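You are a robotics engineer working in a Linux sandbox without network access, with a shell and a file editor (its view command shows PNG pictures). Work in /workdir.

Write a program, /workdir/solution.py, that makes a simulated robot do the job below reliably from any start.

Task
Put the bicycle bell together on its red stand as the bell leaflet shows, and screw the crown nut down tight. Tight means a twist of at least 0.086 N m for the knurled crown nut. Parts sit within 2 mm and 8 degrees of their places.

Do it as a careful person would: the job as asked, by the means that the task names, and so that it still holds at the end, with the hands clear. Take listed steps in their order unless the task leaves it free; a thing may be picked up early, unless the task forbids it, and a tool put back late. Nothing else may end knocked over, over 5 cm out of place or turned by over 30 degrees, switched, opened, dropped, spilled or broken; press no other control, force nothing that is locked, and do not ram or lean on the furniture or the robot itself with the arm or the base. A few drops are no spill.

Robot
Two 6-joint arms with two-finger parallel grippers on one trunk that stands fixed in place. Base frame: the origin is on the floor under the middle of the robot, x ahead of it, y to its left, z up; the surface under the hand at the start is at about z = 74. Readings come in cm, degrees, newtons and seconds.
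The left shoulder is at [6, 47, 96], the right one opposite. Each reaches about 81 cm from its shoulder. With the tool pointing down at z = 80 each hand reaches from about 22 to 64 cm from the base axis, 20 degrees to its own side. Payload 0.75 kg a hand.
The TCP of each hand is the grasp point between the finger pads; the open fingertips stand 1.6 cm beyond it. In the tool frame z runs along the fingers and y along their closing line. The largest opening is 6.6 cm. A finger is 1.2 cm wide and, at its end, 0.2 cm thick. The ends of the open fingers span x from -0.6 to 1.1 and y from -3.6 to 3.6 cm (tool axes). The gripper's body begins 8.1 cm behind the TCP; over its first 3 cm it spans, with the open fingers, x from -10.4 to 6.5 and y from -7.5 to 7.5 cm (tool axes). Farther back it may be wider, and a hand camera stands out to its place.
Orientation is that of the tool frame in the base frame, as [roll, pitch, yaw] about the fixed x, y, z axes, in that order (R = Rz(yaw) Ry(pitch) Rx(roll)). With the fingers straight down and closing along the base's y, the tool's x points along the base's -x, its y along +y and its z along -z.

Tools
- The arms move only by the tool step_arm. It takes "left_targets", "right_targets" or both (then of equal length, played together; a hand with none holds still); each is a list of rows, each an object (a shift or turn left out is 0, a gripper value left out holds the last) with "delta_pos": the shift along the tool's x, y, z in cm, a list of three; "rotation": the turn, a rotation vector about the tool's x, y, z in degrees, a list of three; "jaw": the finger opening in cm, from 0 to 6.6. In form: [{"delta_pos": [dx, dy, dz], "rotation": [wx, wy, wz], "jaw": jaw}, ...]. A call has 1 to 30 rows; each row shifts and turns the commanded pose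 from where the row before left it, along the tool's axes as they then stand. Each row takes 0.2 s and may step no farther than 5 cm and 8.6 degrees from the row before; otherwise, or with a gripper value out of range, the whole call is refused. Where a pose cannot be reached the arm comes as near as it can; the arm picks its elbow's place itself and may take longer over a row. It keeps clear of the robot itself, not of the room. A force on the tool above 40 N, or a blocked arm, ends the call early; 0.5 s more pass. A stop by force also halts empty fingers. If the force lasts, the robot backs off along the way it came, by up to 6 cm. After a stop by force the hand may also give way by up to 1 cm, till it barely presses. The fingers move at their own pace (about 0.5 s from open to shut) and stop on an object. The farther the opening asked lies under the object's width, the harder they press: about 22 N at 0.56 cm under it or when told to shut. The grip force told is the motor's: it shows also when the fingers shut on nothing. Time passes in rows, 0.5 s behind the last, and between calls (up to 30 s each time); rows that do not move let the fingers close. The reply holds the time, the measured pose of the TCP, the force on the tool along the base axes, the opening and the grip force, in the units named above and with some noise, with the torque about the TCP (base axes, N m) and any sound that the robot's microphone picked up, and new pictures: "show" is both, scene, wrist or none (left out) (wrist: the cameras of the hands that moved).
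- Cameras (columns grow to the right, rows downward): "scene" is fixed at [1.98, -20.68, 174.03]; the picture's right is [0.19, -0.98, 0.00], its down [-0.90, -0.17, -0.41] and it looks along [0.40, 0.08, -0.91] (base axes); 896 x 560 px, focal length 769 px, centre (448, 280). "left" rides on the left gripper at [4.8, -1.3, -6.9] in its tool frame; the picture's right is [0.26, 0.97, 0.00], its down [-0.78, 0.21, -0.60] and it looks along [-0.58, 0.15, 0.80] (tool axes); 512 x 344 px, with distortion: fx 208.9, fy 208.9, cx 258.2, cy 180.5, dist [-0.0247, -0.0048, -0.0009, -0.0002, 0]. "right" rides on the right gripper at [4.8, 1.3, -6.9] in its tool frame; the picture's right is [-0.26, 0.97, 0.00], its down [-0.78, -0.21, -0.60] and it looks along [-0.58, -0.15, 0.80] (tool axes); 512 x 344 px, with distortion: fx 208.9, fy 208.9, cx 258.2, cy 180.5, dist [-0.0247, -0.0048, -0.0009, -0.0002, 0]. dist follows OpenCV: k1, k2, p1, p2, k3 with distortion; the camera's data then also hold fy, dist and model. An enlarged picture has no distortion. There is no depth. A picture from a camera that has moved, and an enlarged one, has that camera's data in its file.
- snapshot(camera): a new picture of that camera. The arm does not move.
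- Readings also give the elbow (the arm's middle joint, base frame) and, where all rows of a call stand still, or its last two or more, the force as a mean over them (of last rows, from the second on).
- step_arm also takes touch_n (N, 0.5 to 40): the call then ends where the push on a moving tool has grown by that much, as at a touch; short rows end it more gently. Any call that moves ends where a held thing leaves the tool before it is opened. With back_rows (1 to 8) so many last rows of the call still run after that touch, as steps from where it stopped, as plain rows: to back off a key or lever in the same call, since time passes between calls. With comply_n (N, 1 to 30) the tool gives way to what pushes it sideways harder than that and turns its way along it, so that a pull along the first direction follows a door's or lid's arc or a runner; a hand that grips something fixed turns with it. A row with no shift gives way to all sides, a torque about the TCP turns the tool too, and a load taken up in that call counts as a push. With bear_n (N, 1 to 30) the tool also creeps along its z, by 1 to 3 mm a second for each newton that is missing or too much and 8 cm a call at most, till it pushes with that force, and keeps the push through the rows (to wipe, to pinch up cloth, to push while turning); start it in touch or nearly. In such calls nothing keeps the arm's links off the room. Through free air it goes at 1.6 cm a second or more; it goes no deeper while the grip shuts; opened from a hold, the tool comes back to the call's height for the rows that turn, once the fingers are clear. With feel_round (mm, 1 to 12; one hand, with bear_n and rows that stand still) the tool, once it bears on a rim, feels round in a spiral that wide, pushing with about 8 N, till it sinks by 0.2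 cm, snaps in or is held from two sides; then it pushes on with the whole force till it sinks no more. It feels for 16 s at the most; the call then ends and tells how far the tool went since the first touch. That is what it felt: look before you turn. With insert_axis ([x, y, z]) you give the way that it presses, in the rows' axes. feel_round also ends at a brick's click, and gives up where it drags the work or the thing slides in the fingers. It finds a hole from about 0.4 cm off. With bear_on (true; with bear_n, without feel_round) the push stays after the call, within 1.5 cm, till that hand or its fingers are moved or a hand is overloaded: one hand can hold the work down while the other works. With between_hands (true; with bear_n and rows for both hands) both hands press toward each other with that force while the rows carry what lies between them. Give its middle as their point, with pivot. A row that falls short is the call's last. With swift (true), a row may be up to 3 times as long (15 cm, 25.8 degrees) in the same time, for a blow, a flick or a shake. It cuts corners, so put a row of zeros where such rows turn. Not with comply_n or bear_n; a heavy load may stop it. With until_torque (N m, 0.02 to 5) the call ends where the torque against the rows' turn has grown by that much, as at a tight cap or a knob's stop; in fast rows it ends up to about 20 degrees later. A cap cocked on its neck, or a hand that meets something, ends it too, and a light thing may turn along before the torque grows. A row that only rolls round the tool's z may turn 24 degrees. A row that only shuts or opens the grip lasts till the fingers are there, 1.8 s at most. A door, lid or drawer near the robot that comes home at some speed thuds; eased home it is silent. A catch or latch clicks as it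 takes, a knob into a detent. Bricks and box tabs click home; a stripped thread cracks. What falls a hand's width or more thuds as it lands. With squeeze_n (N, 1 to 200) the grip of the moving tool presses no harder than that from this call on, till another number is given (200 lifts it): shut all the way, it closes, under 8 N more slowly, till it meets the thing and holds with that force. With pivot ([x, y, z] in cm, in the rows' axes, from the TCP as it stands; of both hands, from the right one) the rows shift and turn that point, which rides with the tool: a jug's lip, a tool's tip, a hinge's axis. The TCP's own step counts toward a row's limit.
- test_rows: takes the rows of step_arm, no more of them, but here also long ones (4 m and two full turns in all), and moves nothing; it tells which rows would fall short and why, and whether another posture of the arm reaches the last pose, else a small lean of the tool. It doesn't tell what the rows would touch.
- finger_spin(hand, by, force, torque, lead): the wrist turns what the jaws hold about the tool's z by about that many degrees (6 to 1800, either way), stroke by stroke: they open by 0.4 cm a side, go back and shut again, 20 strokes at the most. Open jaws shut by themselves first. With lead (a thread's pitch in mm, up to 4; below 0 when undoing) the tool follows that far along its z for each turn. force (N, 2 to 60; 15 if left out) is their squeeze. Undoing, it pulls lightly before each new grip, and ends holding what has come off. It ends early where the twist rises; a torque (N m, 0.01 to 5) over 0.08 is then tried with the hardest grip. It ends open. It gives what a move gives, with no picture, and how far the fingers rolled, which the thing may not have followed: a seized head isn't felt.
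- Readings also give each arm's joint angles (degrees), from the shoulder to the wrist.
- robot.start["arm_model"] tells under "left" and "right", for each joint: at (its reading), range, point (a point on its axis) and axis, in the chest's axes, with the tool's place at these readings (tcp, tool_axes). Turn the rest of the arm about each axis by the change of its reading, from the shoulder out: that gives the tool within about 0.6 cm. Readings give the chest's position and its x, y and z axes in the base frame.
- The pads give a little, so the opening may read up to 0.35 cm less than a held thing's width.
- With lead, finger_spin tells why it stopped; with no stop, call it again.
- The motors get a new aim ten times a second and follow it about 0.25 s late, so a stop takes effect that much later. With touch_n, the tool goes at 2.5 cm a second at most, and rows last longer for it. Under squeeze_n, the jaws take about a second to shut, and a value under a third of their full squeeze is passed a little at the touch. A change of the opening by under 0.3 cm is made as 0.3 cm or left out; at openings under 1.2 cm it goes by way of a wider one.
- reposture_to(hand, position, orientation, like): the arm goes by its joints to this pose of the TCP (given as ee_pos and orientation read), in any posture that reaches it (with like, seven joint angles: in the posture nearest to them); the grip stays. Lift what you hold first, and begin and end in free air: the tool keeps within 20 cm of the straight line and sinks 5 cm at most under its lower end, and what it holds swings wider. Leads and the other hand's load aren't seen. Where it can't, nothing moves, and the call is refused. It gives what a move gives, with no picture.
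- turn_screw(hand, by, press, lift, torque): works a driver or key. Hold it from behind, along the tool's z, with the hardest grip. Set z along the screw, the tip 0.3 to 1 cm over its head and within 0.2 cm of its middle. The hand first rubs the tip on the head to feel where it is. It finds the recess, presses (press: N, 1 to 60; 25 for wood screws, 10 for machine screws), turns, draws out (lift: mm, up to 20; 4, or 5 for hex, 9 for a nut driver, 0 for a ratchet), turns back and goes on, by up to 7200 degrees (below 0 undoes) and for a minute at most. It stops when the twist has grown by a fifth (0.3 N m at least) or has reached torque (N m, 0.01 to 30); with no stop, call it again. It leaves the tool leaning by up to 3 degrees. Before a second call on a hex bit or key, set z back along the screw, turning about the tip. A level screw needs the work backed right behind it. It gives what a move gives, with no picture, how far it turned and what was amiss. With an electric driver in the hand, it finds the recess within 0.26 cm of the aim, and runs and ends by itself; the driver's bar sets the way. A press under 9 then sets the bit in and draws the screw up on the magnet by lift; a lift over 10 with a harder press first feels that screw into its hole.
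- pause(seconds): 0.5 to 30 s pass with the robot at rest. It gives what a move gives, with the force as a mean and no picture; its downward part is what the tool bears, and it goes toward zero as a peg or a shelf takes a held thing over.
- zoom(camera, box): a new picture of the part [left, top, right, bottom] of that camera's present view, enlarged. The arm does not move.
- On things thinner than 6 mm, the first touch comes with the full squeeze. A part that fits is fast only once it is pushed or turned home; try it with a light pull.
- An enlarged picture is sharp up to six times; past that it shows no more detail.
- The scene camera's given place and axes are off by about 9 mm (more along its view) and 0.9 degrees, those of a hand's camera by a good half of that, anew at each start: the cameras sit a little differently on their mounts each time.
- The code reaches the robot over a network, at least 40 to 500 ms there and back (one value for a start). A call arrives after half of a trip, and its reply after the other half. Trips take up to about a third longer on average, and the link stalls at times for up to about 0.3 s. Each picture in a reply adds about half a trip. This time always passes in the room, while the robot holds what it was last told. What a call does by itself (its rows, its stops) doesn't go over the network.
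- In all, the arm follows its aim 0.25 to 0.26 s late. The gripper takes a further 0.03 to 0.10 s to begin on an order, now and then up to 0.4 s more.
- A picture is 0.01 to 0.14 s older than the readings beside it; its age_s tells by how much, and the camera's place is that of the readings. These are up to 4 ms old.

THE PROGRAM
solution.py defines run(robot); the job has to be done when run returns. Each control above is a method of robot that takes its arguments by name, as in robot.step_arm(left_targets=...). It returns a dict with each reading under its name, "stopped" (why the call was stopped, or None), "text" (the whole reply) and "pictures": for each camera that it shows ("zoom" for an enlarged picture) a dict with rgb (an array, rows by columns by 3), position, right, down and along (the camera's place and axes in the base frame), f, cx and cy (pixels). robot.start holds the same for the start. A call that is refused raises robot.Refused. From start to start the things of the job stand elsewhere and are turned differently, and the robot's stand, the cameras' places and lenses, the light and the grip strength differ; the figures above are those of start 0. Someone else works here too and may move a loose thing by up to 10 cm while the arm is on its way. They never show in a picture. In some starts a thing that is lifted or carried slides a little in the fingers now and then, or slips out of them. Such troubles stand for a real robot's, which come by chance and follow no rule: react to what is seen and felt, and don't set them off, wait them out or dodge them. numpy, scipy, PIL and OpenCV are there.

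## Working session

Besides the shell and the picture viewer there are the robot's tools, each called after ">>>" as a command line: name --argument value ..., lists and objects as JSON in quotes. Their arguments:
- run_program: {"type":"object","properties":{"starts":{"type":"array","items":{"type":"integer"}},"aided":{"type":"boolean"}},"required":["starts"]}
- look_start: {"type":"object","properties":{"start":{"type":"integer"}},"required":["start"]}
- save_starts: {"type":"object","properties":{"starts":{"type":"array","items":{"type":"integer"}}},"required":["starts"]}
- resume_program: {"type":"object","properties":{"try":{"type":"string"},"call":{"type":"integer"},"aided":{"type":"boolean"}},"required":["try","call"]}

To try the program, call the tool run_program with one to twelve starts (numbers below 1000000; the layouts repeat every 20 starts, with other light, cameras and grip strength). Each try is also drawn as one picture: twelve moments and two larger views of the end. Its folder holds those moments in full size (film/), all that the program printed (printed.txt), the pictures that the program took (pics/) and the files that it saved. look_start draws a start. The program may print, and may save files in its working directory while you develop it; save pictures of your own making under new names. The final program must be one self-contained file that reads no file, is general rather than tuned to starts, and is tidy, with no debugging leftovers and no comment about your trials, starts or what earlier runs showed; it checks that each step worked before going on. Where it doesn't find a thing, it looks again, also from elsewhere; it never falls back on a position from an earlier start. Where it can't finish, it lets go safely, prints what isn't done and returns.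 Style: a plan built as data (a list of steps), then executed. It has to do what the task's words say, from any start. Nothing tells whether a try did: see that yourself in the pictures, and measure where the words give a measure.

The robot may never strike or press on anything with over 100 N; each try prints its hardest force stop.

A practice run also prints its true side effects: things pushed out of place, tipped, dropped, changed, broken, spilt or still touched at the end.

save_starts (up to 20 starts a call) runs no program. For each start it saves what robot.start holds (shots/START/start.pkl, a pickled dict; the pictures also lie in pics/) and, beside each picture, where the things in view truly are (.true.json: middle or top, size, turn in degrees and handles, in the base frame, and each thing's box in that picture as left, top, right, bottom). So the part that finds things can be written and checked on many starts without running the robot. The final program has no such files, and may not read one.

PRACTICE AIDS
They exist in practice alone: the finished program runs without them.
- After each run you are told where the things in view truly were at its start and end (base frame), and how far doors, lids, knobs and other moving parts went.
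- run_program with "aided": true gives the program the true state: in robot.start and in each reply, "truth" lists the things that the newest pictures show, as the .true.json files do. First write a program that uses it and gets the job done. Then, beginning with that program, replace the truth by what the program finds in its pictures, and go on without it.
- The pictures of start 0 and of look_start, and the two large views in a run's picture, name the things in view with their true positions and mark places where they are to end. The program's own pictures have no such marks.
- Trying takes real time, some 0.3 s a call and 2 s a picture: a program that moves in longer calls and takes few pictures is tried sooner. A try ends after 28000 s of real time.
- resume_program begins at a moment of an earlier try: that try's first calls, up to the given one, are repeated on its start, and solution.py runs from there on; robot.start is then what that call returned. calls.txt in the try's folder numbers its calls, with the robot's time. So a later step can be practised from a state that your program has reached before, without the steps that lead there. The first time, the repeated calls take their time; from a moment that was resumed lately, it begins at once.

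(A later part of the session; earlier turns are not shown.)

View /workdir/pics/a.png

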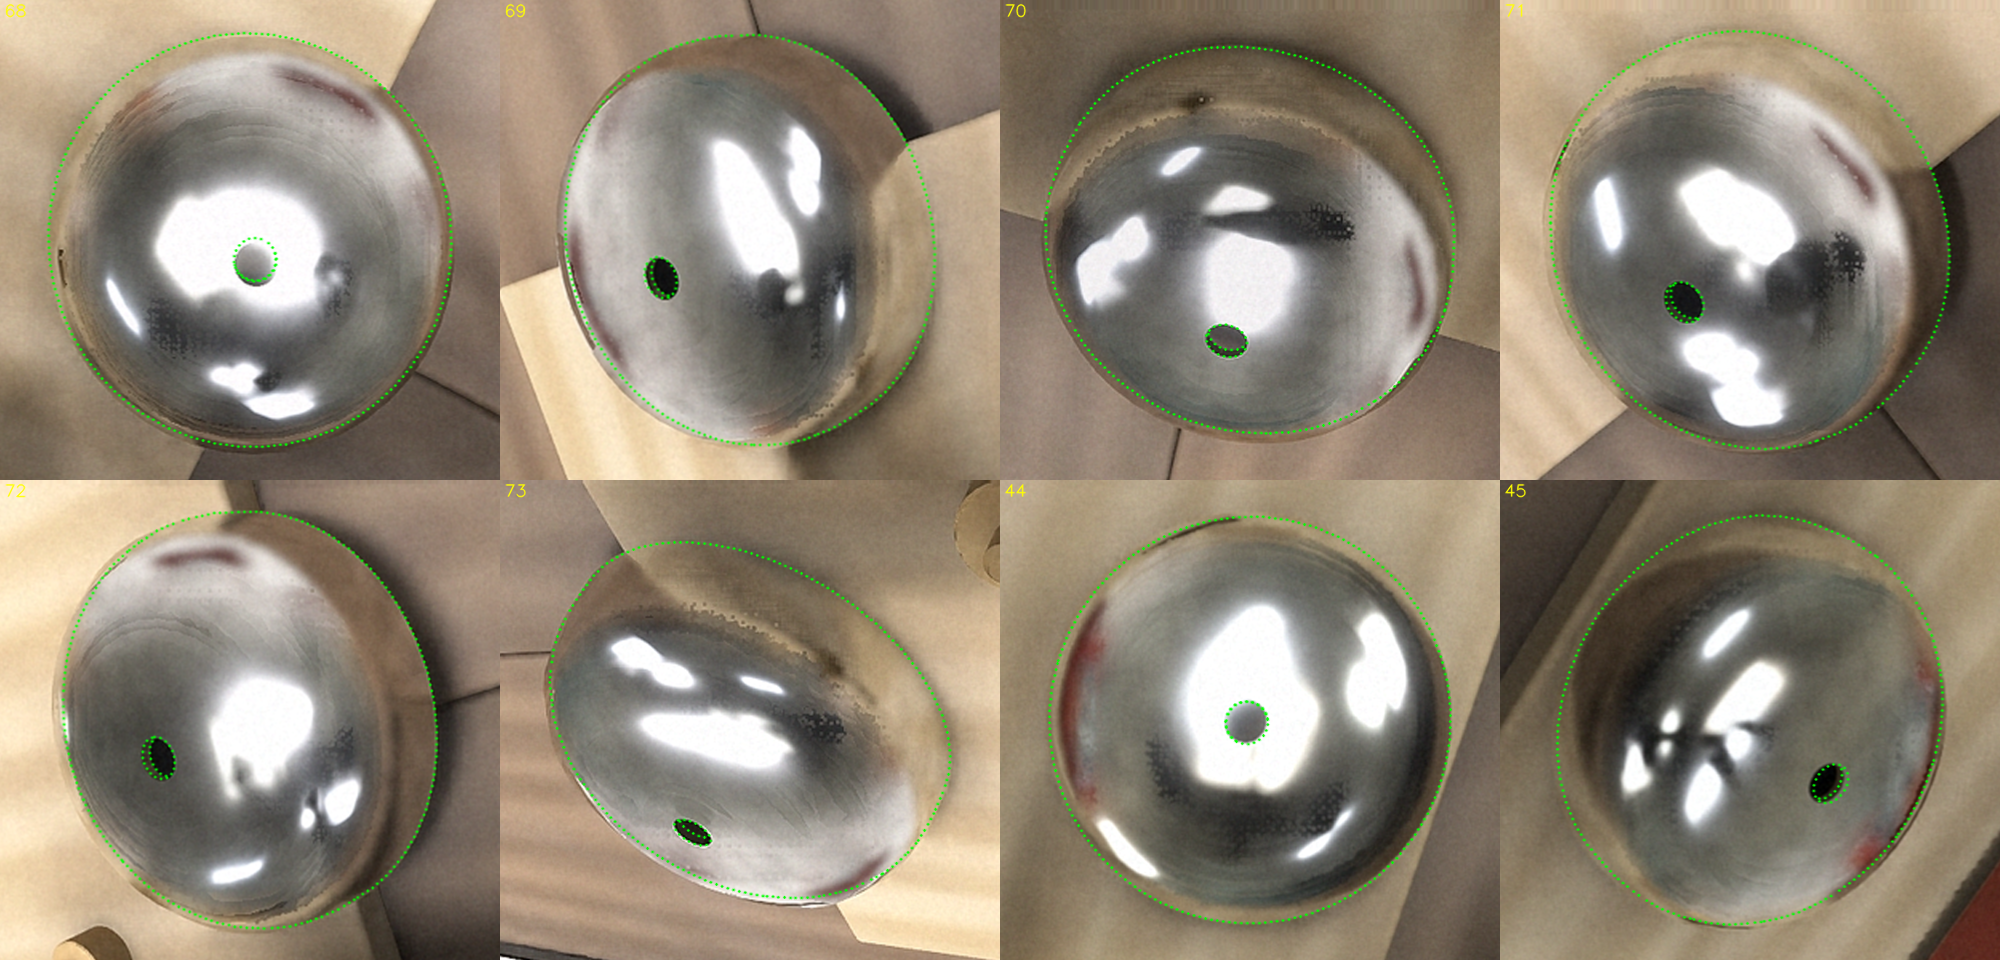

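```bash
cd /workdir && cat build.sh && wc -l dev/*.py && cat dev/geo.py
```

```text
#!/bin/bash
# usage: build.sh module...   (geo vis dbg are always first)
cd /workdir/dev; cat geo.py vis.py dbg.py $(for m in "$@"; do echo $m.py; done) > ../solution.py; python3 -m py_compile ../solution.py
  279 dev/arm.py
   97 dev/cal.py
   17 dev/dbg.py
   23 dev/e1.py
   16 dev/e10.py
   37 dev/e11.py
   18 dev/e12.py
   26 dev/e13.py
   12 dev/e2.py
   21 dev/e3.py
   21 dev/e4.py
   16 dev/e5.py
   34 dev/e6.py
    7 dev/e7.py
   19 dev/e8.py
   19 dev/e9.py
  196 dev/geo.py
   27 dev/kin.py
   33 dev/kit.py
   54 dev/lib0.py
   90 dev/room.py
  189 dev/vis.py
 1251 total
import numpy as np
import cv2
from scipy.optimize import least_squares, lsq_linear
from scipy.spatial import ConvexHull, cKDTree
from scipy.spatial.transform import Rotation

# Lengths are in cm and angles in degrees. A pose is a 4 x 4 matrix.

UP = np.array([0.0, 0.0, 1.0])
RNG = np.random.default_rng(0)


# ---------------------------------------------------------------- poses

def unit(v):
    v = np.asarray(v, float)
    return v / np.maximum(np.linalg.norm(v, axis=-1, keepdims=True), 1e-12)


def turn(vector):
    return Rotation.from_rotvec(np.array(vector, float), degrees=True).as_matrix()


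def turn_vector(matrix):
    return Rotation.from_matrix(matrix).as_rotvec(degrees=True)


def pose(position=(0, 0, 0), axes=np.eye(3)):
    result = np.zeros(np.broadcast_shapes(np.shape(position)[:-1], np.shape(axes)[:-2]) + (4, 4))
    result[..., :3, :3], result[..., :3, 3], result[..., 3, 3] = axes, position, 1
    return result


def about(axis, angle):
    """The pose, or the poses, turned about the x (0), y (1) or z (2) axis."""
    i, j = (axis + 1) % 3, (axis + 2) % 3
    result = pose(np.zeros(np.shape(angle) + (3,)))
    result[..., i, i] = result[..., j, j] = np.cos(np.radians(angle))
    result[..., j, i] = np.sin(np.radians(angle))
    result[..., i, j] = -result[..., j, i]
    return result


def spun(yaw, position=(0, 0, 0)):
    return pose(position) @ about(2, yaw)


def inverse(a):
    return np.linalg.inv(a)


def apply(a, points):
    """Points moved by a pose; a stack of poses gives a stack of results."""
    points = np.asarray(points, float)
    shift = a[..., :3, 3] if a.ndim == 2 or points.ndim == 1 else a[..., None, :3, 3]
    return points @ np.swapaxes(a[..., :3, :3], -1, -2) + shift


def nudge(step, pivot):
    """The motion that turns by step[3:] about the pivot and then shifts by step[:3]."""
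    axes = turn(step[3:])
    return pose(pivot + step[:3] - axes @ pivot, axes)


def gap(a, b, pivot):
    """The step that takes the pose b to the pose a."""
    motion = a @ inverse(b)
    return np.r_[apply(motion, pivot) - pivot, turn_vector(motion[:3, :3])]


def slant(a):
    return np.degrees(np.arccos(np.clip(a[2, 2], -1, 1)))


def heading(a):
    return np.degrees(np.arctan2(a[1, 0] - a[0, 1], a[0, 0] + a[1, 1]))


def wrap(angle, period=360):
    return (angle + period / 2) % period - period / 2


# ---------------------------------------------------------------- meshes

class Mesh:
    """Triangles, and edges as (start, end, normal of one face, normal of the other).

    An edge's weights say how much it counts in a picture as an outline and as a crease."""

    def __init__(self, triangles, edges, weights):
        self.triangles, self.edges, self.weights = triangles, edges, weights

    def __add__(self, other):
        return Mesh(np.concatenate([self.triangles, other.triangles]), np.concatenate([self.edges, other.edges]),
                    np.concatenate([self.weights, other.weights]))

    def at(self, where):
        edges = self.edges @ where[:3, :3].T
        edges[:, :2] += where[:3, 3]
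        return Mesh(apply(where, self.triangles), edges, self.weights)

    def weighted(self, factor):
        return Mesh(self.triangles, self.edges, self.weights * factor)

    def cloud(self, spacing):
        """Points spread over the surface."""
        a, b, c = self.triangles.transpose(1, 0, 2)
        area = np.cumsum(np.linalg.norm(np.cross(b - a, c - a), axis=1)) / 2
        count = int(4 * area[-1] / spacing ** 2) + 1
        face = np.searchsorted(area, np.linspace(0, area[-1], count, endpoint=False))
        share = np.random.default_rng(0).dirichlet([1, 1, 1], count)
        points = np.concatenate([np.einsum('nk,nkd->nd', share, self.triangles[face]), a])
        return points[np.unique(np.round(points / spacing), axis=0, return_index=True)[1]]


def join(meshes):
    return sum(meshes[1:], meshes[0])


def loft(rings, crease=0.6):
    """The skin over a stack of anticlockwise rings of points."""
    a = np.asarray(rings, float)
    b = np.roll(a, -1, axis=1)
    normal = unit(np.cross(b[1:] - a[:-1], a[1:] - b[:-1]))
    edges = np.concatenate([np.stack(group, axis=2).reshape(-1, 4, 3) for group in (
        (a[1:-1], b[1:-1], normal[:-1], normal[1:]), (a[:-1], a[1:], np.roll(normal, 1, axis=1), normal))])
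    bend = np.sum(edges[:, 2] * edges[:, 3], axis=1)
    real = (np.linalg.norm(edges[:, 0] - edges[:, 1], axis=1) > 1e-6) & (bend < 0.99999)
    triangles = np.concatenate([np.stack(group, axis=2).reshape(-1, 3, 3) for group in (
        (a[:-1], b[:-1], b[1:]), (a[:-1], b[1:], a[1:]))])
    sides = triangles[:, 1:] - triangles[:, :1]
    solid = np.linalg.norm(np.cross(sides[:, 0], sides[:, 1]), axis=1) > 1e-9
    weights = np.stack([np.ones(len(edges)), crease * (bend < 0.82)], axis=1)
    return Mesh(triangles[solid], edges[real], weights[real])


def circle(count, start=0.0, end=360.0):
    angle = np.radians(np.linspace(start, end, count, endpoint=end - start < 360))
    return np.stack([np.cos(angle), np.sin(angle)], axis=1)


def lathe(profile, centre=(0, 0), count=24, crease=0.6):
    """A solid of revolution from (radius, z) pairs, which run outward below and inward above."""
    return loft([np.c_[radius * circle(count) + centre, np.full(count, z)] for radius, z in profile], crease)


def tube(inner, outer, bottom, top, centre=(0, 0), count=24):
    return lathe([(inner, bottom), (outer, bottom), (outer, top), (inner, top), (inner, bottom), (outer, bottom)],
                 centre, count)


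def bush(inner, outer, top, chamfer=0.035):
    return lathe([(inner, 0), (outer, 0), (outer, top - chamfer), (outer - chamfer, top), (inner + chamfer, top),
                  (inner, top - chamfer), (inner, 0), (outer, 0)], count=32)


def pin(radius, bottom, top, chamfer, centre=(0, 0)):
    return lathe([(0, bottom), (radius, bottom), (radius, top - chamfer), (radius - chamfer, top), (0, top)], centre, 20)


def prism(outline, bottom, top, middle=None):
    """An upright solid whose whole outline can be seen from its middle."""
    outline = np.asarray(outline, float)
    middle = np.tile(outline.mean(axis=0) if middle is None else middle, (len(outline), 1))
    layers = ((middle, bottom), (outline, bottom), (outline, top), (middle, top))
    return loft([np.c_[ring, np.full(len(ring), z)] for ring, z in layers])


def teeth(angles, pitch, root, tip, foot, crest):
    """The outline of teeth that stand at these angles; foot and crest are their widths as shares of the pitch."""
    angle = np.radians(np.add.outer(angles, pitch / 2 * np.array([-foot, -crest, crest, foot])))
    return (np.stack([np.cos(angle), np.sin(angle)], axis=-1) * np.array([root, tip, tip, root])[:, None]).reshape(-1, 2)


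def cog(count, bore, root, tip, foot, crest, height):
    rim = teeth(np.arange(count) * 360 / count, 360 / count, root, tip, foot, crest)
    hole = bore * unit(rim)
    layers = ((hole, 0), (rim, 0), (rim, height), (hole, height), (hole, 0), (rim, 0))
    mesh = loft([np.c_[ring, np.full(len(ring), z)] for ring, z in layers])
    upright = np.abs(mesh.edges[:, 0, 2] - mesh.edges[:, 1, 2]) > 0
    return mesh.weighted(np.where(upright, 0.25, 1)[:, None])


def box(x0, x1, y0, y1, z0, z1):
    return prism([(x0, y0), (x1, y0), (x1, y1), (x0, y1)], z0, z1)


def soft_box(x0, x1, y0, y1, z0, z1, radius):
    """A box with rounded edges, which show only in its outline."""
    corners = np.repeat([(x1 - radius, y1 - radius), (x0 + radius, y1 - radius),
                         (x0 + radius, y0 + radius), (x1 - radius, y0 + radius)], 3, axis=0)
    outward = np.concatenate([circle(3, start, start + 90) for start in (0, 90, 180, 270)])
    layers = [(corners + outward * radius * c, (z0 + radius if k < 3 else z1 - radius) + radius * s)
              for k, (c, s) in enumerate(np.r_[circle(3, -80, 0), circle(3, 0, 80)])]
    middle = np.tile(corners.mean(axis=0), (12, 1))
    return loft([np.c_[ring, np.full(12, z)] for ring, z in [(middle, z0), *layers, (middle, z1)]], 0)
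```

```bash
cd /workdir && cat dev/vis.py dev/dbg.py
```

```text
# ---------------------------------------------------------------- pictures

# How much a picture's pose strays from the arm's readings, as a covariance of steps.
WOBBLE = np.diag([0.03, 0.03, 0.03, 0.1, 0.1, 0.1]) ** 2


def camera_pose(picture):
    left, _, right = np.linalg.svd(np.transpose([picture['right'], picture['down'], picture['along']]))
    return pose(picture['position'], left @ right)


class View:
    """A picture without distortion, and the pose of the camera that took it."""

    def __init__(self, picture, camera):
        self.rgb, self.camera = picture['rgb'], camera
        self.f, self.centre = picture['f'], np.array([picture['cx'], picture['cy']]) - 0.5
        self.size = np.array(self.rgb.shape[1::-1])
        smooth = cv2.GaussianBlur(self.rgb.astype(np.float32), (0, 0), 1.0)
        self.slopes = [cv2.Sobel(smooth, cv2.CV_32F, dx, 1 - dx, scale=1 / 8) for dx in (1, 0)]

    @property
    def eye(self):
        return self.camera[:3, 3]

    def project(self, points):
        """Pixels and depths."""
        local = apply(inverse(self.camera), points)
        return self.centre + self.f * local[..., :2] / np.maximum(local[..., 2:], 0.1), local[..., 2]

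    def rays(self, pixels):
        flat = (np.asarray(pixels, float) - self.centre) / self.f
        return np.concatenate([flat, np.ones_like(flat[..., :1])], axis=-1) @ self.camera[:3, :3].T

    def on_level(self, pixels, z):
        rays = self.rays(pixels)
        return self.eye + rays * (z - self.eye[2]) / rays[..., 2:]

    def inside(self, pixels, margin=3):
        return np.all((pixels >= margin) & (pixels < self.size - 1 - margin), axis=-1)

    def facing(self, mesh):
        """The mesh's triangles that face the camera, as pixels and depths."""
        t = mesh.triangles
        pixels, depth = self.project(t[np.sum(np.cross(t[:, 1] - t[:, 0], t[:, 2] - t[:, 0]) * (self.eye - t[:, 0]), 1) > 0])
        keep = (depth.min(1) > 0.5) & np.all((pixels.max(1) > 0) & (pixels.min(1) < self.size), axis=1)
        return pixels[keep], depth[keep]

    def hidden(self, points, mesh):
        pixels, depth = self.project(points)
        corners, corner_depth = self.facing(mesh)
        low, high = corners.min(1), corners.max(1)
        u, v = pixels[:, :1], pixels[:, 1:]
        i, j = np.nonzero((u > low[:, 0]) & (u < high[:, 0]) & (v > low[:, 1]) & (v < high[:, 1]))
        spokes = corners[j] - pixels[i, None]
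        a, b = np.roll(spokes, -1, axis=1), np.roll(spokes, -2, axis=1)
        share = a[..., 1] * b[..., 0] - a[..., 0] * b[..., 1]
        share /= np.maximum(share.sum(1, keepdims=True), 1e-9)
        covered = (share.min(1) >= 0) & (np.sum(share / corner_depth[j], 1) * (depth[i] - 0.04) > 1)
        return np.isin(np.arange(len(points)), i[covered])

    def mask(self, mesh):
        image = np.zeros(self.rgb.shape[:2], np.uint8)
        for corners in np.round(self.facing(mesh)[0] * 8).astype(np.int32):
            cv2.fillConvexPoly(image, corners, 1, shift=3)
        return image > 0

    def outline(self, mesh, cover=None, spacing=4.0):
        """Points on the edges that can be seen: points, normals in the picture, weights, edge numbers, shares."""
        start, end, left, right = mesh.edges.transpose(1, 0, 2)
        sight = self.eye - (start + end) / 2
        faces = (np.sum(left * sight, 1) > 0).astype(int) + (np.sum(right * sight, 1) > 0)
        weight = np.where(faces == 1, mesh.weights[:, 0], mesh.weights[:, 1] * (faces == 2))
        (a, depth_a), (b, depth_b) = self.project(start), self.project(end)
        length = np.linalg.norm(b - a, axis=1) * (weight > 0) * (np.minimum(depth_a, depth_b) > 1)
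        total = np.cumsum(length)
        marks = np.arange(spacing / 2, total[-1], spacing)
        edge = np.searchsorted(total, marks)
        share = 1 - (total[edge] - marks) / length[edge]
        points = start[edge] + (end - start)[edge] * share[:, None]
        keep = self.inside(self.project(points)[0])
        keep[keep] = ~self.hidden(points[keep], mesh if cover is None else mesh + cover)
        edge = edge[keep]
        return points[keep], unit((b - a)[edge])[:, ::-1] * (1, -1), weight[edge], edge, share[keep]

    def steps(self, points, normals, reach):
        """Where colour steps lie along each normal, in pixels from the point, and how clear they are (0 to 1)."""
        offsets = np.arange(-reach - 1, reach + 2)
        grid = (self.project(points)[0][:, None] + offsets[:, None] * normals[:, None]).astype(np.float32)
        gx, gy = (cv2.remap(slope, grid, None, cv2.INTER_LINEAR) for slope in self.slopes)
        nx, ny = normals.T[:, :, None, None]
        across, along = np.linalg.norm(gx * nx + gy * ny, axis=2), np.linalg.norm(gy * nx - gx * ny, axis=2)
        before, here, after = across[:, :-2], across[:, 1:-1], across[:, 2:]
        peak = (here >= before) & (here > after)
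        clear = np.maximum(here - 1.3 * along[:, 1:-1], 0) ** 2
        fine = np.clip((after - before) / np.maximum(2 * (2 * here - before - after), 1e-6), -0.5, 0.5)
        return offsets[1:-1] + fine, peak * clear / (clear + 25)

    def rates(self, points, normals, pivot):
        """How far each point moves along its normal, in pixels, for each part of a step about the pivot."""
        pixels, depth = self.project(points)
        inward = -np.sum(normals * (pixels - self.centre), 1) / self.f
        push = np.c_[normals, inward] @ self.camera[:3, :3].T * (self.f / depth[:, None])
        return np.c_[push, np.radians(np.cross(points - pivot, push))]


class Match:
    """Where a mesh fits the pictures, how much of its edge length is found there, and how sure that place is."""

    def __init__(self, where, score=0.0, count=0, information=None):
        self.pose, self.score, self.count, self.information = where, score, count, information


def gather(views, mesh, cover, pivot, reach, spacing):
    """Rates, weights, step offsets and step clearness for all edge points in all views."""
    found = []
    for view in views:
        points, normals, weight = view.outline(mesh, cover(view) if callable(cover) else cover, spacing)[:3]
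        if len(points):
            found.append((view.rates(points, normals, pivot), weight, *view.steps(points, normals, reach)))
    return [np.concatenate(column) for column in zip(*found)] if found else None


def search(rates, weight, clear, spread, draws=1200):
    """The step, drawn from the spread, that brings most edge points onto colour steps."""
    reach = clear.shape[1] // 2
    values, vectors = np.linalg.eigh(spread.T @ (rates.T * weight) @ rates @ spread / weight.sum())
    basis, scale = spread @ vectors, np.sqrt(np.maximum(values, 1e-9))
    rows = np.arange(len(rates)) * clear.shape[1]
    moves = (rates @ basis).T.astype(np.float32)
    best, width = np.zeros((1, len(scale))), max(scale.max() / 3.5, 1.0)
    jitter = np.ones(len(scale))
    while True:
        span = np.arange(-int(2.5 * width), int(2.5 * width) + 1)
        padded = np.pad(clear, ((0, 0), (span[-1], span[-1])))
        table = np.max([padded[:, k:k + clear.shape[1]] * np.exp(-0.5 * (s / width) ** 2) for k, s in enumerate(span)], 0)
        table = ((table - table.mean(1, keepdims=True)) * weight[:, None]).astype(np.float32).ravel()
        trials = np.r_[best, best[RNG.integers(len(best), size=draws)] + RNG.normal(size=(draws, len(scale))) * jitter]
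        cells = np.clip(trials.astype(np.float32) @ moves + reach + 0.5, 0, 2 * reach).astype(int) + rows
        merit = table[cells].sum(1) / weight.sum() - 0.002 * np.sum(trials ** 2, 1)
        best = trials[np.argsort(-merit)[:16]]
        if width <= 1.0:
            return basis @ best[0]
        jitter, width = np.minimum(0.6 * width / scale, 0.6), max(width * 0.6, 1.0)


def fit(views, mesh, guess, spread, cover=None, pivot=None, spacing=4.0):
    """Fits a mesh to pictures. The columns of spread are the likely steps about the pivot (one sigma each)."""
    pivot = guess[:3, 3].copy() if pivot is None else pivot
    spread = np.diag(spread) if np.ndim(spread) == 1 else spread
    spread = spread[:, np.any(spread != 0, axis=0)]
    found = gather(views, mesh.at(guess), cover, pivot, 1, 3 * spacing)
    if found is None:
        return Match(guess)
    reach = int(np.clip(3 * np.sqrt(np.mean(np.sum((found[0] @ spread) ** 2, 1))) + 4, 6, 90))
    rates, weight, _, clear = gather(views, mesh.at(guess), cover, pivot, reach, 1.5 * spacing)
    amount = np.linalg.lstsq(spread, search(rates, weight, clear, spread), rcond=None)[0]
    for width in (2.0, 1.2, 0.9):
        step = spread @ amount
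        found = gather(views, mesh.at(nudge(step, pivot) @ guess), cover, pivot + step[:3], 6, spacing)
        if found is None:
            return Match(guess)
        rates, weight, offsets, clear = found
        moves, base = rates @ spread, amount.copy()
        for _ in range(8):
            near = clear * np.exp(-0.5 * ((offsets - (moves @ (amount - base))[:, None]) / width) ** 2)
            total = near.sum(1)
            trust = 0.15 * weight * total / (total + 0.25)
            aim = np.sum(near * offsets, 1) / (total + 1e-9) + moves @ base
            amount = np.linalg.solve((moves.T * trust) @ moves + np.eye(len(amount)), moves.T @ (trust * aim))
    score = np.sum(weight * near.max(1)) / weight.sum()
    return Match(nudge(spread @ amount, pivot) @ guess, score, weight.sum(), (rates.T * trust) @ rates)


class Belief:
    """A pose and the covariance of steps about its origin."""

    def __init__(self, where, covariance):
        self.pose, self.covariance = where, np.diag(covariance) ** 2 if np.ndim(covariance) == 1 else covariance

    def take(self, match, wobble):
        """Takes in a match that was fitted from this belief, widened by the wobble."""
        origin, wide = self.pose[:3, 3], self.covariance + wobble
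        gain = self.covariance @ inverse(wide)
        narrow = inverse(inverse(wide) + match.information)
        self.pose = nudge(gain @ gap(match.pose, self.pose, origin), origin) @ self.pose
        self.covariance = self.covariance - gain @ (wide - narrow) @ gain.T
import pickle, time  #D
np.set_printoptions(precision=3, suppress=True, linewidth=220)  #D
_LOG = {'n': 0, 't': 0.0, 'cpu': time.process_time()}  #D
def note(*a):  #D
    with open('log.txt', 'a') as f: print('[%d %d]' % (_LOG['t'], time.process_time() - _LOG['cpu']), *['%.3f' % x if isinstance(x, float) else np.round(x, 3) if isinstance(x, (list, np.ndarray)) and len(x) and not isinstance(x[0], (str, tuple)) else x for x in a], file=f)  #D
def record(arm, view):  #D
    _LOG['n'] += 1; view.n = _LOG['n']  #D
    with open('views.pkl', 'ab') as f: pickle.dump(dict(n=view.n, png=cv2.imencode('.png', view.rgb)[1], f=view.f, cx=view.centre[0] + .5, cy=view.centre[1] + .5, camera=view.camera, q=view.q, hand=view.hand, jaw=arm.jaw, arm=arm.hand, t=arm.time, tag=_LOG.get('tag', '')), f)  #D
def trace(arm):  #D
    _LOG['t'] = arm.time  #D
    with open('trace.pkl', 'ab') as f: pickle.dump((arm.hand, arm.time, np.array(arm.aim), arm.q, arm.jaw, arm.reply[arm.hand + '_contact_force'], arm.reply[arm.hand + '_grip_force'], _LOG.get('tag', ''), arm.reply[arm.hand + '_moment']), f)  #D
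def show(view, meshes, text='', cover=None):  #D
    im = cv2.resize(view.rgb[:, :, ::-1], None, fx=1.5, fy=1.5, interpolation=cv2.INTER_CUBIC)  #D
    for mesh, col in zip(meshes if isinstance(meshes, list) else [meshes], ((0, 255, 0), (0, 0, 255), (255, 255, 0), (255, 0, 255))):  #D
        for p in (view.project(view.outline(mesh, cover, 5.)[0])[0] + .5) * 1.5 - .5: cv2.circle(im, tuple(np.round(p * 4).astype(int)), 3, col, -1, cv2.LINE_AA, 2)  #D
    cv2.putText(im, '%d t%d %s' % (view.n, _LOG['t'], text), (4, 40), 0, .7, (0, 255, 255), 2, cv2.LINE_AA)  #D
    _LOG['s'] = _LOG.get('s', 0) + 1; cv2.imwrite('s%03d.jpg' % _LOG['s'], im)  #D
```

```bash
cd /workdir && cat dev/arm.py
```

```text
# ---------------------------------------------------------------- the gripper

# The hand's frame has the tool's axes and lies midway between the fingertips.
TIPS = pose((0.36, 0, 1.6))
WIDEST = 6.6
# A finger's sections: distance behind the tip, then its back, front, inner and outer face.
FINGER = np.array([(0.0, -0.5, 0.5, -0.01, 0.16), (3.0, -1.63, 1.05, 0.31, 1.55), (4.5, -2.2, 1.33, 0.47, 2.24),
                   (5.6, -2.6, 2.45, 0.4, 2.5), (7.0, -3.0, 2.7, 0.2, 2.6), (9.7, -3.0, 2.7, 0.2, 2.6)])
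# The body and the camera: back, front, half width, and distance behind the tips.
BODY = ((-10.8, 6.2, 7.5, 9.7), (3.0, 6.4, 2.8, 7.6))


def finger_sections(jaw, side):
    return np.array([[(x, side * (jaw / 2 + y), -behind) for x, y in
                      ((back, inner), (front, inner), (front, outer), (back, outer))[::side]]
                     for behind, back, front, inner, outer in FINGER[::-1]])


def fingers(jaw, sections=len(FINGER)):
    stacks = [finger_sections(jaw, side)[-sections:] for side in (1, -1)]
    return join([loft([*stack, np.tile(stack[-1].mean(0), (4, 1))], 0) for stack in stacks])


def gripper_corners(jaw):
    body = [(x, y, -behind) for back, front, half, behind in BODY for x in (back, front) for y in (-half, half)]
    return np.r_[finger_sections(jaw, 1)[-2:].reshape(-1, 3), finger_sections(jaw, -1)[-2:].reshape(-1, 3), body]


def gripper_distance(points, narrow, wide):
    """How far points of the hand's frame lie from the gripper while its jaws move between two openings."""
    x, y, z = points[..., 0], np.abs(points[..., 1]), points[..., 2]
    back, front, inner, outer = (np.interp(-z, FINGER[:, 0], column) for column in FINGER.T[1:])
    distance = np.maximum.reduce([z, 0.93 * (back - x), x - front, narrow / 2 + inner - y, 0.9 * (y - wide / 2 - outer)])
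    for back, front, half, behind in BODY:
        distance = np.minimum(distance, np.maximum.reduce([z + behind, back - x, x - front, y - half]) - 0.3)
    return distance


# ---------------------------------------------------------------- the arms

# The middle of the area that both hands reach, at the height of a board on the table, in the base frame.
WORKPLACE = np.array([44.0, 0.0, 74.9])


class Setback(Exception):
    """A step did not go as planned."""


def joint_rates(forward, q, pivot):
    """The step about the pivot that one degree of each joint makes."""
    here = forward(q)
    return np.transpose([gap(moved, here, pivot) / 0.01 for moved in forward(q + 0.01 * np.eye(6))])


class Chain:
    """An arm as its motors read it. Tool poses are given from the shoulder, along the chest's axes."""

    LOW, HIGH = np.array([-150, -60, 27, -100, 14, -165]), np.array([150, 66, 160, 100, 120, 165])
    SOFTNESS, FRICTION = np.array([0, 1.4, 0.7, 4.0, 2.1, 10]), np.array([0.18, 0.28, 0.28, 0.11, 0.3, 0.15])
    # A joint that doesn't slide still creeps towards its aim, with these time constants in seconds.
    CREEP = np.array([18, 46, 14, 40, 45, 100])

    def __init__(self, start, hand):
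        model = start['arm_model'][hand]
        shoulder, elbow, wrist = np.array(model['point'])[[1, 3, 5]]
        self.upper, self.fore, self.last = np.linalg.norm([elbow - shoulder, wrist - elbow, model['tcp'] - wrist], axis=1)
        self.bend = np.degrees(np.arccos(unit(elbow - shoulder)[2])) - model['at'][1]
        self.root = pose(np.round(start['chest position'], 1) + shoulder)

    def forward(self, q):
        waist, shoulder, elbow, roll, pitch, spin = np.moveaxis(q, -1, 0)
        return (about(2, waist) @ about(1, shoulder + self.bend) @ pose(UP * self.upper) @ about(1, elbow - self.bend)
                @ pose(UP * self.fore) @ about(2, roll) @ about(1, pitch) @ about(2, spin) @ pose(UP * self.last))

    def backward(self, tool):
        x, y, z = np.moveaxis(tool[..., :3, 3] - self.last * tool[..., :3, 2], -1, 0)
        span, waist, lean = np.sqrt(x * x + y * y + z * z), np.arctan2(y, x), np.arctan2(np.hypot(x, y), z)
        rise, fall = (np.arccos(np.clip((a * a + span * span - b * b) / (2 * a * span), -1, 1))
                      for a, b in ((self.upper, self.fore), (self.fore, self.upper)))
        w = np.swapaxes(about(2, np.degrees(waist)) @ about(1, np.degrees(lean + fall)), -1, -2) @ tool
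        angles = [waist, lean - rise, rise + fall, np.arctan2(w[..., 1, 2], w[..., 0, 2]),
                  np.arccos(np.clip(w[..., 2, 2], -1, 1)), np.arctan2(w[..., 2, 1], -w[..., 2, 0])]
        return np.degrees(np.stack(angles, axis=-1)) + [0, -self.bend, self.bend, 0, 0, 0]

    def allows(self, q):
        return np.all((q > self.LOW) & (q < self.HIGH), axis=-1)

    def holding(self, q):
        """The aim that just bears the arm's weight, and how far it may stray before friction lets a joint slide."""
        def height(q):
            return 0.384 * self.upper * np.cos(np.radians(q[..., 1] + self.bend)) + apply(self.forward(q), (-0.5, 0, -13.5))[..., 2]

        lift = (height(q[..., None, :] + 0.01 * np.eye(6)) - height(q)[..., None]) / 0.01 * self.SOFTNESS
        return q + lift, self.FRICTION + 0.7 * np.abs(lift)


class Arm:
    """One arm, seen in the world frame: the stand's, with its origin on the board under the bell.

    The joints' offsets and the places of shoulder and camera are learnt from pictures of the stand."""

    DOUBT = np.array([2, 0.5, 0.5, 4, 2.5, 2.5, 0.5, 0.5, 0.6, 0.7, 0.7, 0.7, 10, 10, 1, 0.3, 0.3, 1])

    def __init__(self, robot, hand):
        self.robot, self.hand, self.side = robot, hand, 1 if hand == 'left' else -1
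        self.chain, self.signs = Chain(robot.start, hand), np.array([-self.side, 1, 1, -self.side, 1, -self.side])
        self.read(robot.start)
        self.aim = self.q.copy()
        self.lens = robot.start['pictures'][hand]
        self.given_mount = inverse(self.chain.root @ self.chain.forward(self.q)) @ camera_pose(self.lens)
        self.palm = inverse(self.given_mount) @ TIPS
        self.given_root, self.sightings = pose(-WORKPLACE) @ self.chain.root, []
        self.errors, self.covariance = np.zeros(18), np.diag(self.DOUBT ** 2)

    def read(self, reply):
        """Merges the readings of the joints and of the tool's pose, both of which are rounded."""
        axes = Rotation.from_euler('xyz', reply[f'{self.hand}_orientation'], degrees=True).as_matrix()
        tool = inverse(self.chain.root) @ pose(reply[f'{self.hand}_ee_pos'], axes)
        q = np.delete(reply[f'{self.hand}_joint angles'], 2) * self.signs
        weight = np.array([4, 4, 4, 0.8, 0.8, 0.8])
        rates = joint_rates(self.chain.forward, q, tool[:3, 3]) * weight[:, None]
        misfit = gap(tool, self.chain.forward(q), tool[:3, 3]) * weight
        self.q = q + np.linalg.solve(rates.T @ rates + np.eye(6), rates.T @ misfit)
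        self.jaw, self.time, self.reply = reply[f'{self.hand}_width'], reply['t'], reply

    # Calibration

    def links(self, errors):
        """The shoulder in the world and the camera on the tool."""
        return (nudge(errors[12:], self.given_root[:3, 3]) @ self.given_root,
                nudge(errors[6:12], self.given_mount[:3, 3]) @ self.given_mount)

    def camera_at(self, q, errors=None):
        errors = self.errors if errors is None else errors
        root, mount = self.links(errors)
        return root @ self.chain.forward(q + errors[:6]) @ mount

    def hand_at(self, q):
        return self.camera_at(q) @ self.palm

    def joints_for(self, hand):
        root, mount = self.links(self.errors)
        return self.chain.backward(inverse(root) @ hand @ inverse(mount @ self.palm)) - self.errors[:6]

    def reaches(self, hand):
        return self.chain.allows(self.joints_for(hand))

    @property
    def shoulder(self):
        return self.links(self.errors)[0][:3, 3]

    @property
    def pose(self):
        return self.hand_at(self.q)

    def doubt(self, q, pivot):
        """The covariance of a thing's pose, as this camera would see it."""
        here = self.camera_at(q)
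        rates = np.transpose([gap(self.camera_at(q, self.errors + 0.01 * e), here, pivot) / 0.01 for e in np.eye(18)])
        return rates @ self.covariance @ rates.T + WOBBLE

    def learn(self, view, match, pivot):
        """Takes in where a picture shows the stand."""
        weight = np.linalg.cholesky(inverse(inverse(match.information + 1e-3 * np.eye(6)) + WOBBLE)).T
        self.sightings.append((view.q, inverse(match.pose) @ view.camera, weight))
        joints = np.array([q for q, _, _ in self.sightings])

        def misfit(errors):
            return np.concatenate([errors / self.DOUBT] + [weight @ gap(seen, camera, pivot) for (_, seen, weight), camera
                                                           in zip(self.sightings, self.camera_at(joints, errors))])

        result = least_squares(misfit, self.errors, loss='soft_l1', f_scale=3, max_nfev=12)
        self.errors, self.covariance = result.x, inverse(result.jac.T @ result.jac + np.diag(0.01 / self.DOUBT ** 2))
        note('learn', self.hand, match.score, gap(self.sightings[-1][1], view.camera, pivot), gap(self.sightings[-1][1], self.camera_at(view.q), pivot))  #D

    # Pictures

    def picture(self, point, span):
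        """An enlarged picture that shows about this many cm around the point, from top to bottom."""
        local = apply(inverse(self.camera_at(self.q)), point)
        size = np.array(self.lens['rgb'].shape[1::-1]) / 2
        half = size * np.clip(self.lens['f'] * span / local[2] / (2 * size[1]), 1 / 6, 1)
        middle = np.clip([self.lens['cx'], self.lens['cy']] + self.lens['f'] * local[:2] / local[2], half, 2 * size - half)
        picture = self.robot.zoom(camera=self.hand, box=np.r_[middle - half, middle + half].tolist())['pictures']['zoom']
        view = View(picture, self.camera_at(self.q))
        view.q, view.hand = self.q, self.pose
        view.fingers = fingers(self.jaw).at(view.hand)
        record(self, view)  #D
        return view

    # Motion

    def send(self, aims, jaw=None, **options):
        poses = self.chain.forward(np.array([self.aim, *aims]))
        rows = [{'delta_pos': step[:3, 3].round(4).tolist(), 'rotation': turn_vector(step[:3, :3]).round(4).tolist()}
                for step in inverse(poses[:-1]) @ poses[1:]]
        if jaw is not None:
            rows[0]['jaw'] = float(np.clip(jaw, 0, WIDEST))
        for first in range(0, len(rows), 30):
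            self.read(self.robot.step_arm(**{f'{self.hand}_targets': rows[first:first + 30]}, **options))
            self.aim = aims[:first + 30][-1]
            trace(self)  #D
            if self.reply['stopped']:
                reason = self.reply['stopped']
                self.halt()
                raise Setback(reason)

    def take_aim(self, aim):
        """Sets the commanded pose outright, whereas rows only move it on from wherever it is."""
        tool = self.chain.root @ self.chain.forward(aim)
        angles = Rotation.from_matrix(tool[:3, :3]).as_euler('xyz', degrees=True)
        self.read(self.robot.reposture_to(hand=self.hand, position=tool[:3, 3].tolist(), orientation=angles.tolist(),
                                          like=np.insert(aim * self.signs, 2, 0).tolist()))
        self.aim = aim
        trace(self)  #D

    def halt(self):
        """Aims so that the joints creep no further."""
        self.take_aim(self.chain.holding(self.q)[0])

    def follow(self, path, speed=1.0, **options):
        """Moves through the joint angles of a path, starting and ending gently and aiming ahead of the friction."""
        corners = np.array([self.q, *path])
        path = np.concatenate([np.linspace(a, b, int(np.abs(b - a).max() / 2) + 2) for a, b in zip(corners, corners[1:])])
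        tools = self.chain.forward(path)
        steps = inverse(tools[:-1]) @ tools[1:]
        length = np.r_[0, np.cumsum(1e-9 + np.maximum.reduce([np.linalg.norm(steps[:, :3, 3], axis=1) / 3.0,
                                                              np.linalg.norm(turn_vector(steps[:, :3, :3]), axis=1) / 6.0,
                                                              np.abs(np.diff(path, axis=0)).max(1) / 7.5]))]
        count = int(length[-1] / speed + 4.5)
        pace = np.minimum(np.minimum(np.arange(count) + 0.5, np.arange(count)[::-1] * 0.8 + 0.3), 3)
        marks = length[-1] * np.r_[0, 0, np.cumsum(pace)] / pace.sum()
        path = np.transpose([np.interp(marks, length, column) for column in path.T])
        aims, play = self.chain.holding(path)
        lead = self.aim - aims[0]
        for k, travel in enumerate(path[np.minimum(np.arange(len(path)) + 2, len(path) - 1)] - path):
            lead = np.clip(lead + np.clip(10 * travel, -0.7, 0.7), -0.88 * play[k], 0.88 * play[k])
            aims[k] += lead
        self.send(aims, **options)

    def grip(self, jaw, **options):
        self.send([self.aim] * 3, jaw, **options)

    def error(self, target, point):
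        return gap(target, self.pose, apply(self.pose, point))

    def slide(self, target):
        """A short quick move, good to about a millimetre."""
        goal = self.joints_for(target)
        aim, play = self.chain.holding(goal)
        self.take_aim(aim + np.clip(8 * (goal - self.q), -0.92 * play, 0.92 * play))

    def creep(self, target, point, seconds=3.0):
        """A slow fine move that brings one point of the hand towards its target, sideways first."""
        rates = joint_rates(self.hand_at, self.q, apply(self.pose, point))
        aim, play = self.chain.holding(self.q)
        scatter = np.linalg.norm(inverse(rates) * np.repeat([0.02, 0.11], 3), axis=1)
        push = np.maximum(0.9 * play - 1.1 * scatter, 0.02)
        weight = np.array([100, 100, 35, 2, 2, 2])
        system = np.r_[weight[:, None] * rates * push * (seconds + 1) / self.chain.CREEP, 0.25 * np.eye(6)]
        share = lsq_linear(system, np.r_[weight * self.error(target, point), np.zeros(6)], (-1, 1)).x
        self.take_aim(aim + share * push)
        self.read(self.robot.pause(seconds=seconds - 1))
        trace(self)  #D

    def settle(self, target, across, along, point=(0, 0, 0)):
        """Brings a point of the hand to within these distances of its target, sideways and in height."""
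        for attempt in range(30):
            error = self.error(target, point)
            side, height, angle = np.linalg.norm(error[:2]), abs(error[2]), np.linalg.norm(error[3:])
            if side < across and height < along and angle < 1.0:
                break
            if attempt % 10 < 3 and (side > max(across, 0.15) or height > max(along, 0.3) or angle > 1.0):
                self.slide(target)
            else:
                self.creep(target, point)
        note('   settled', attempt, error)  #D
```

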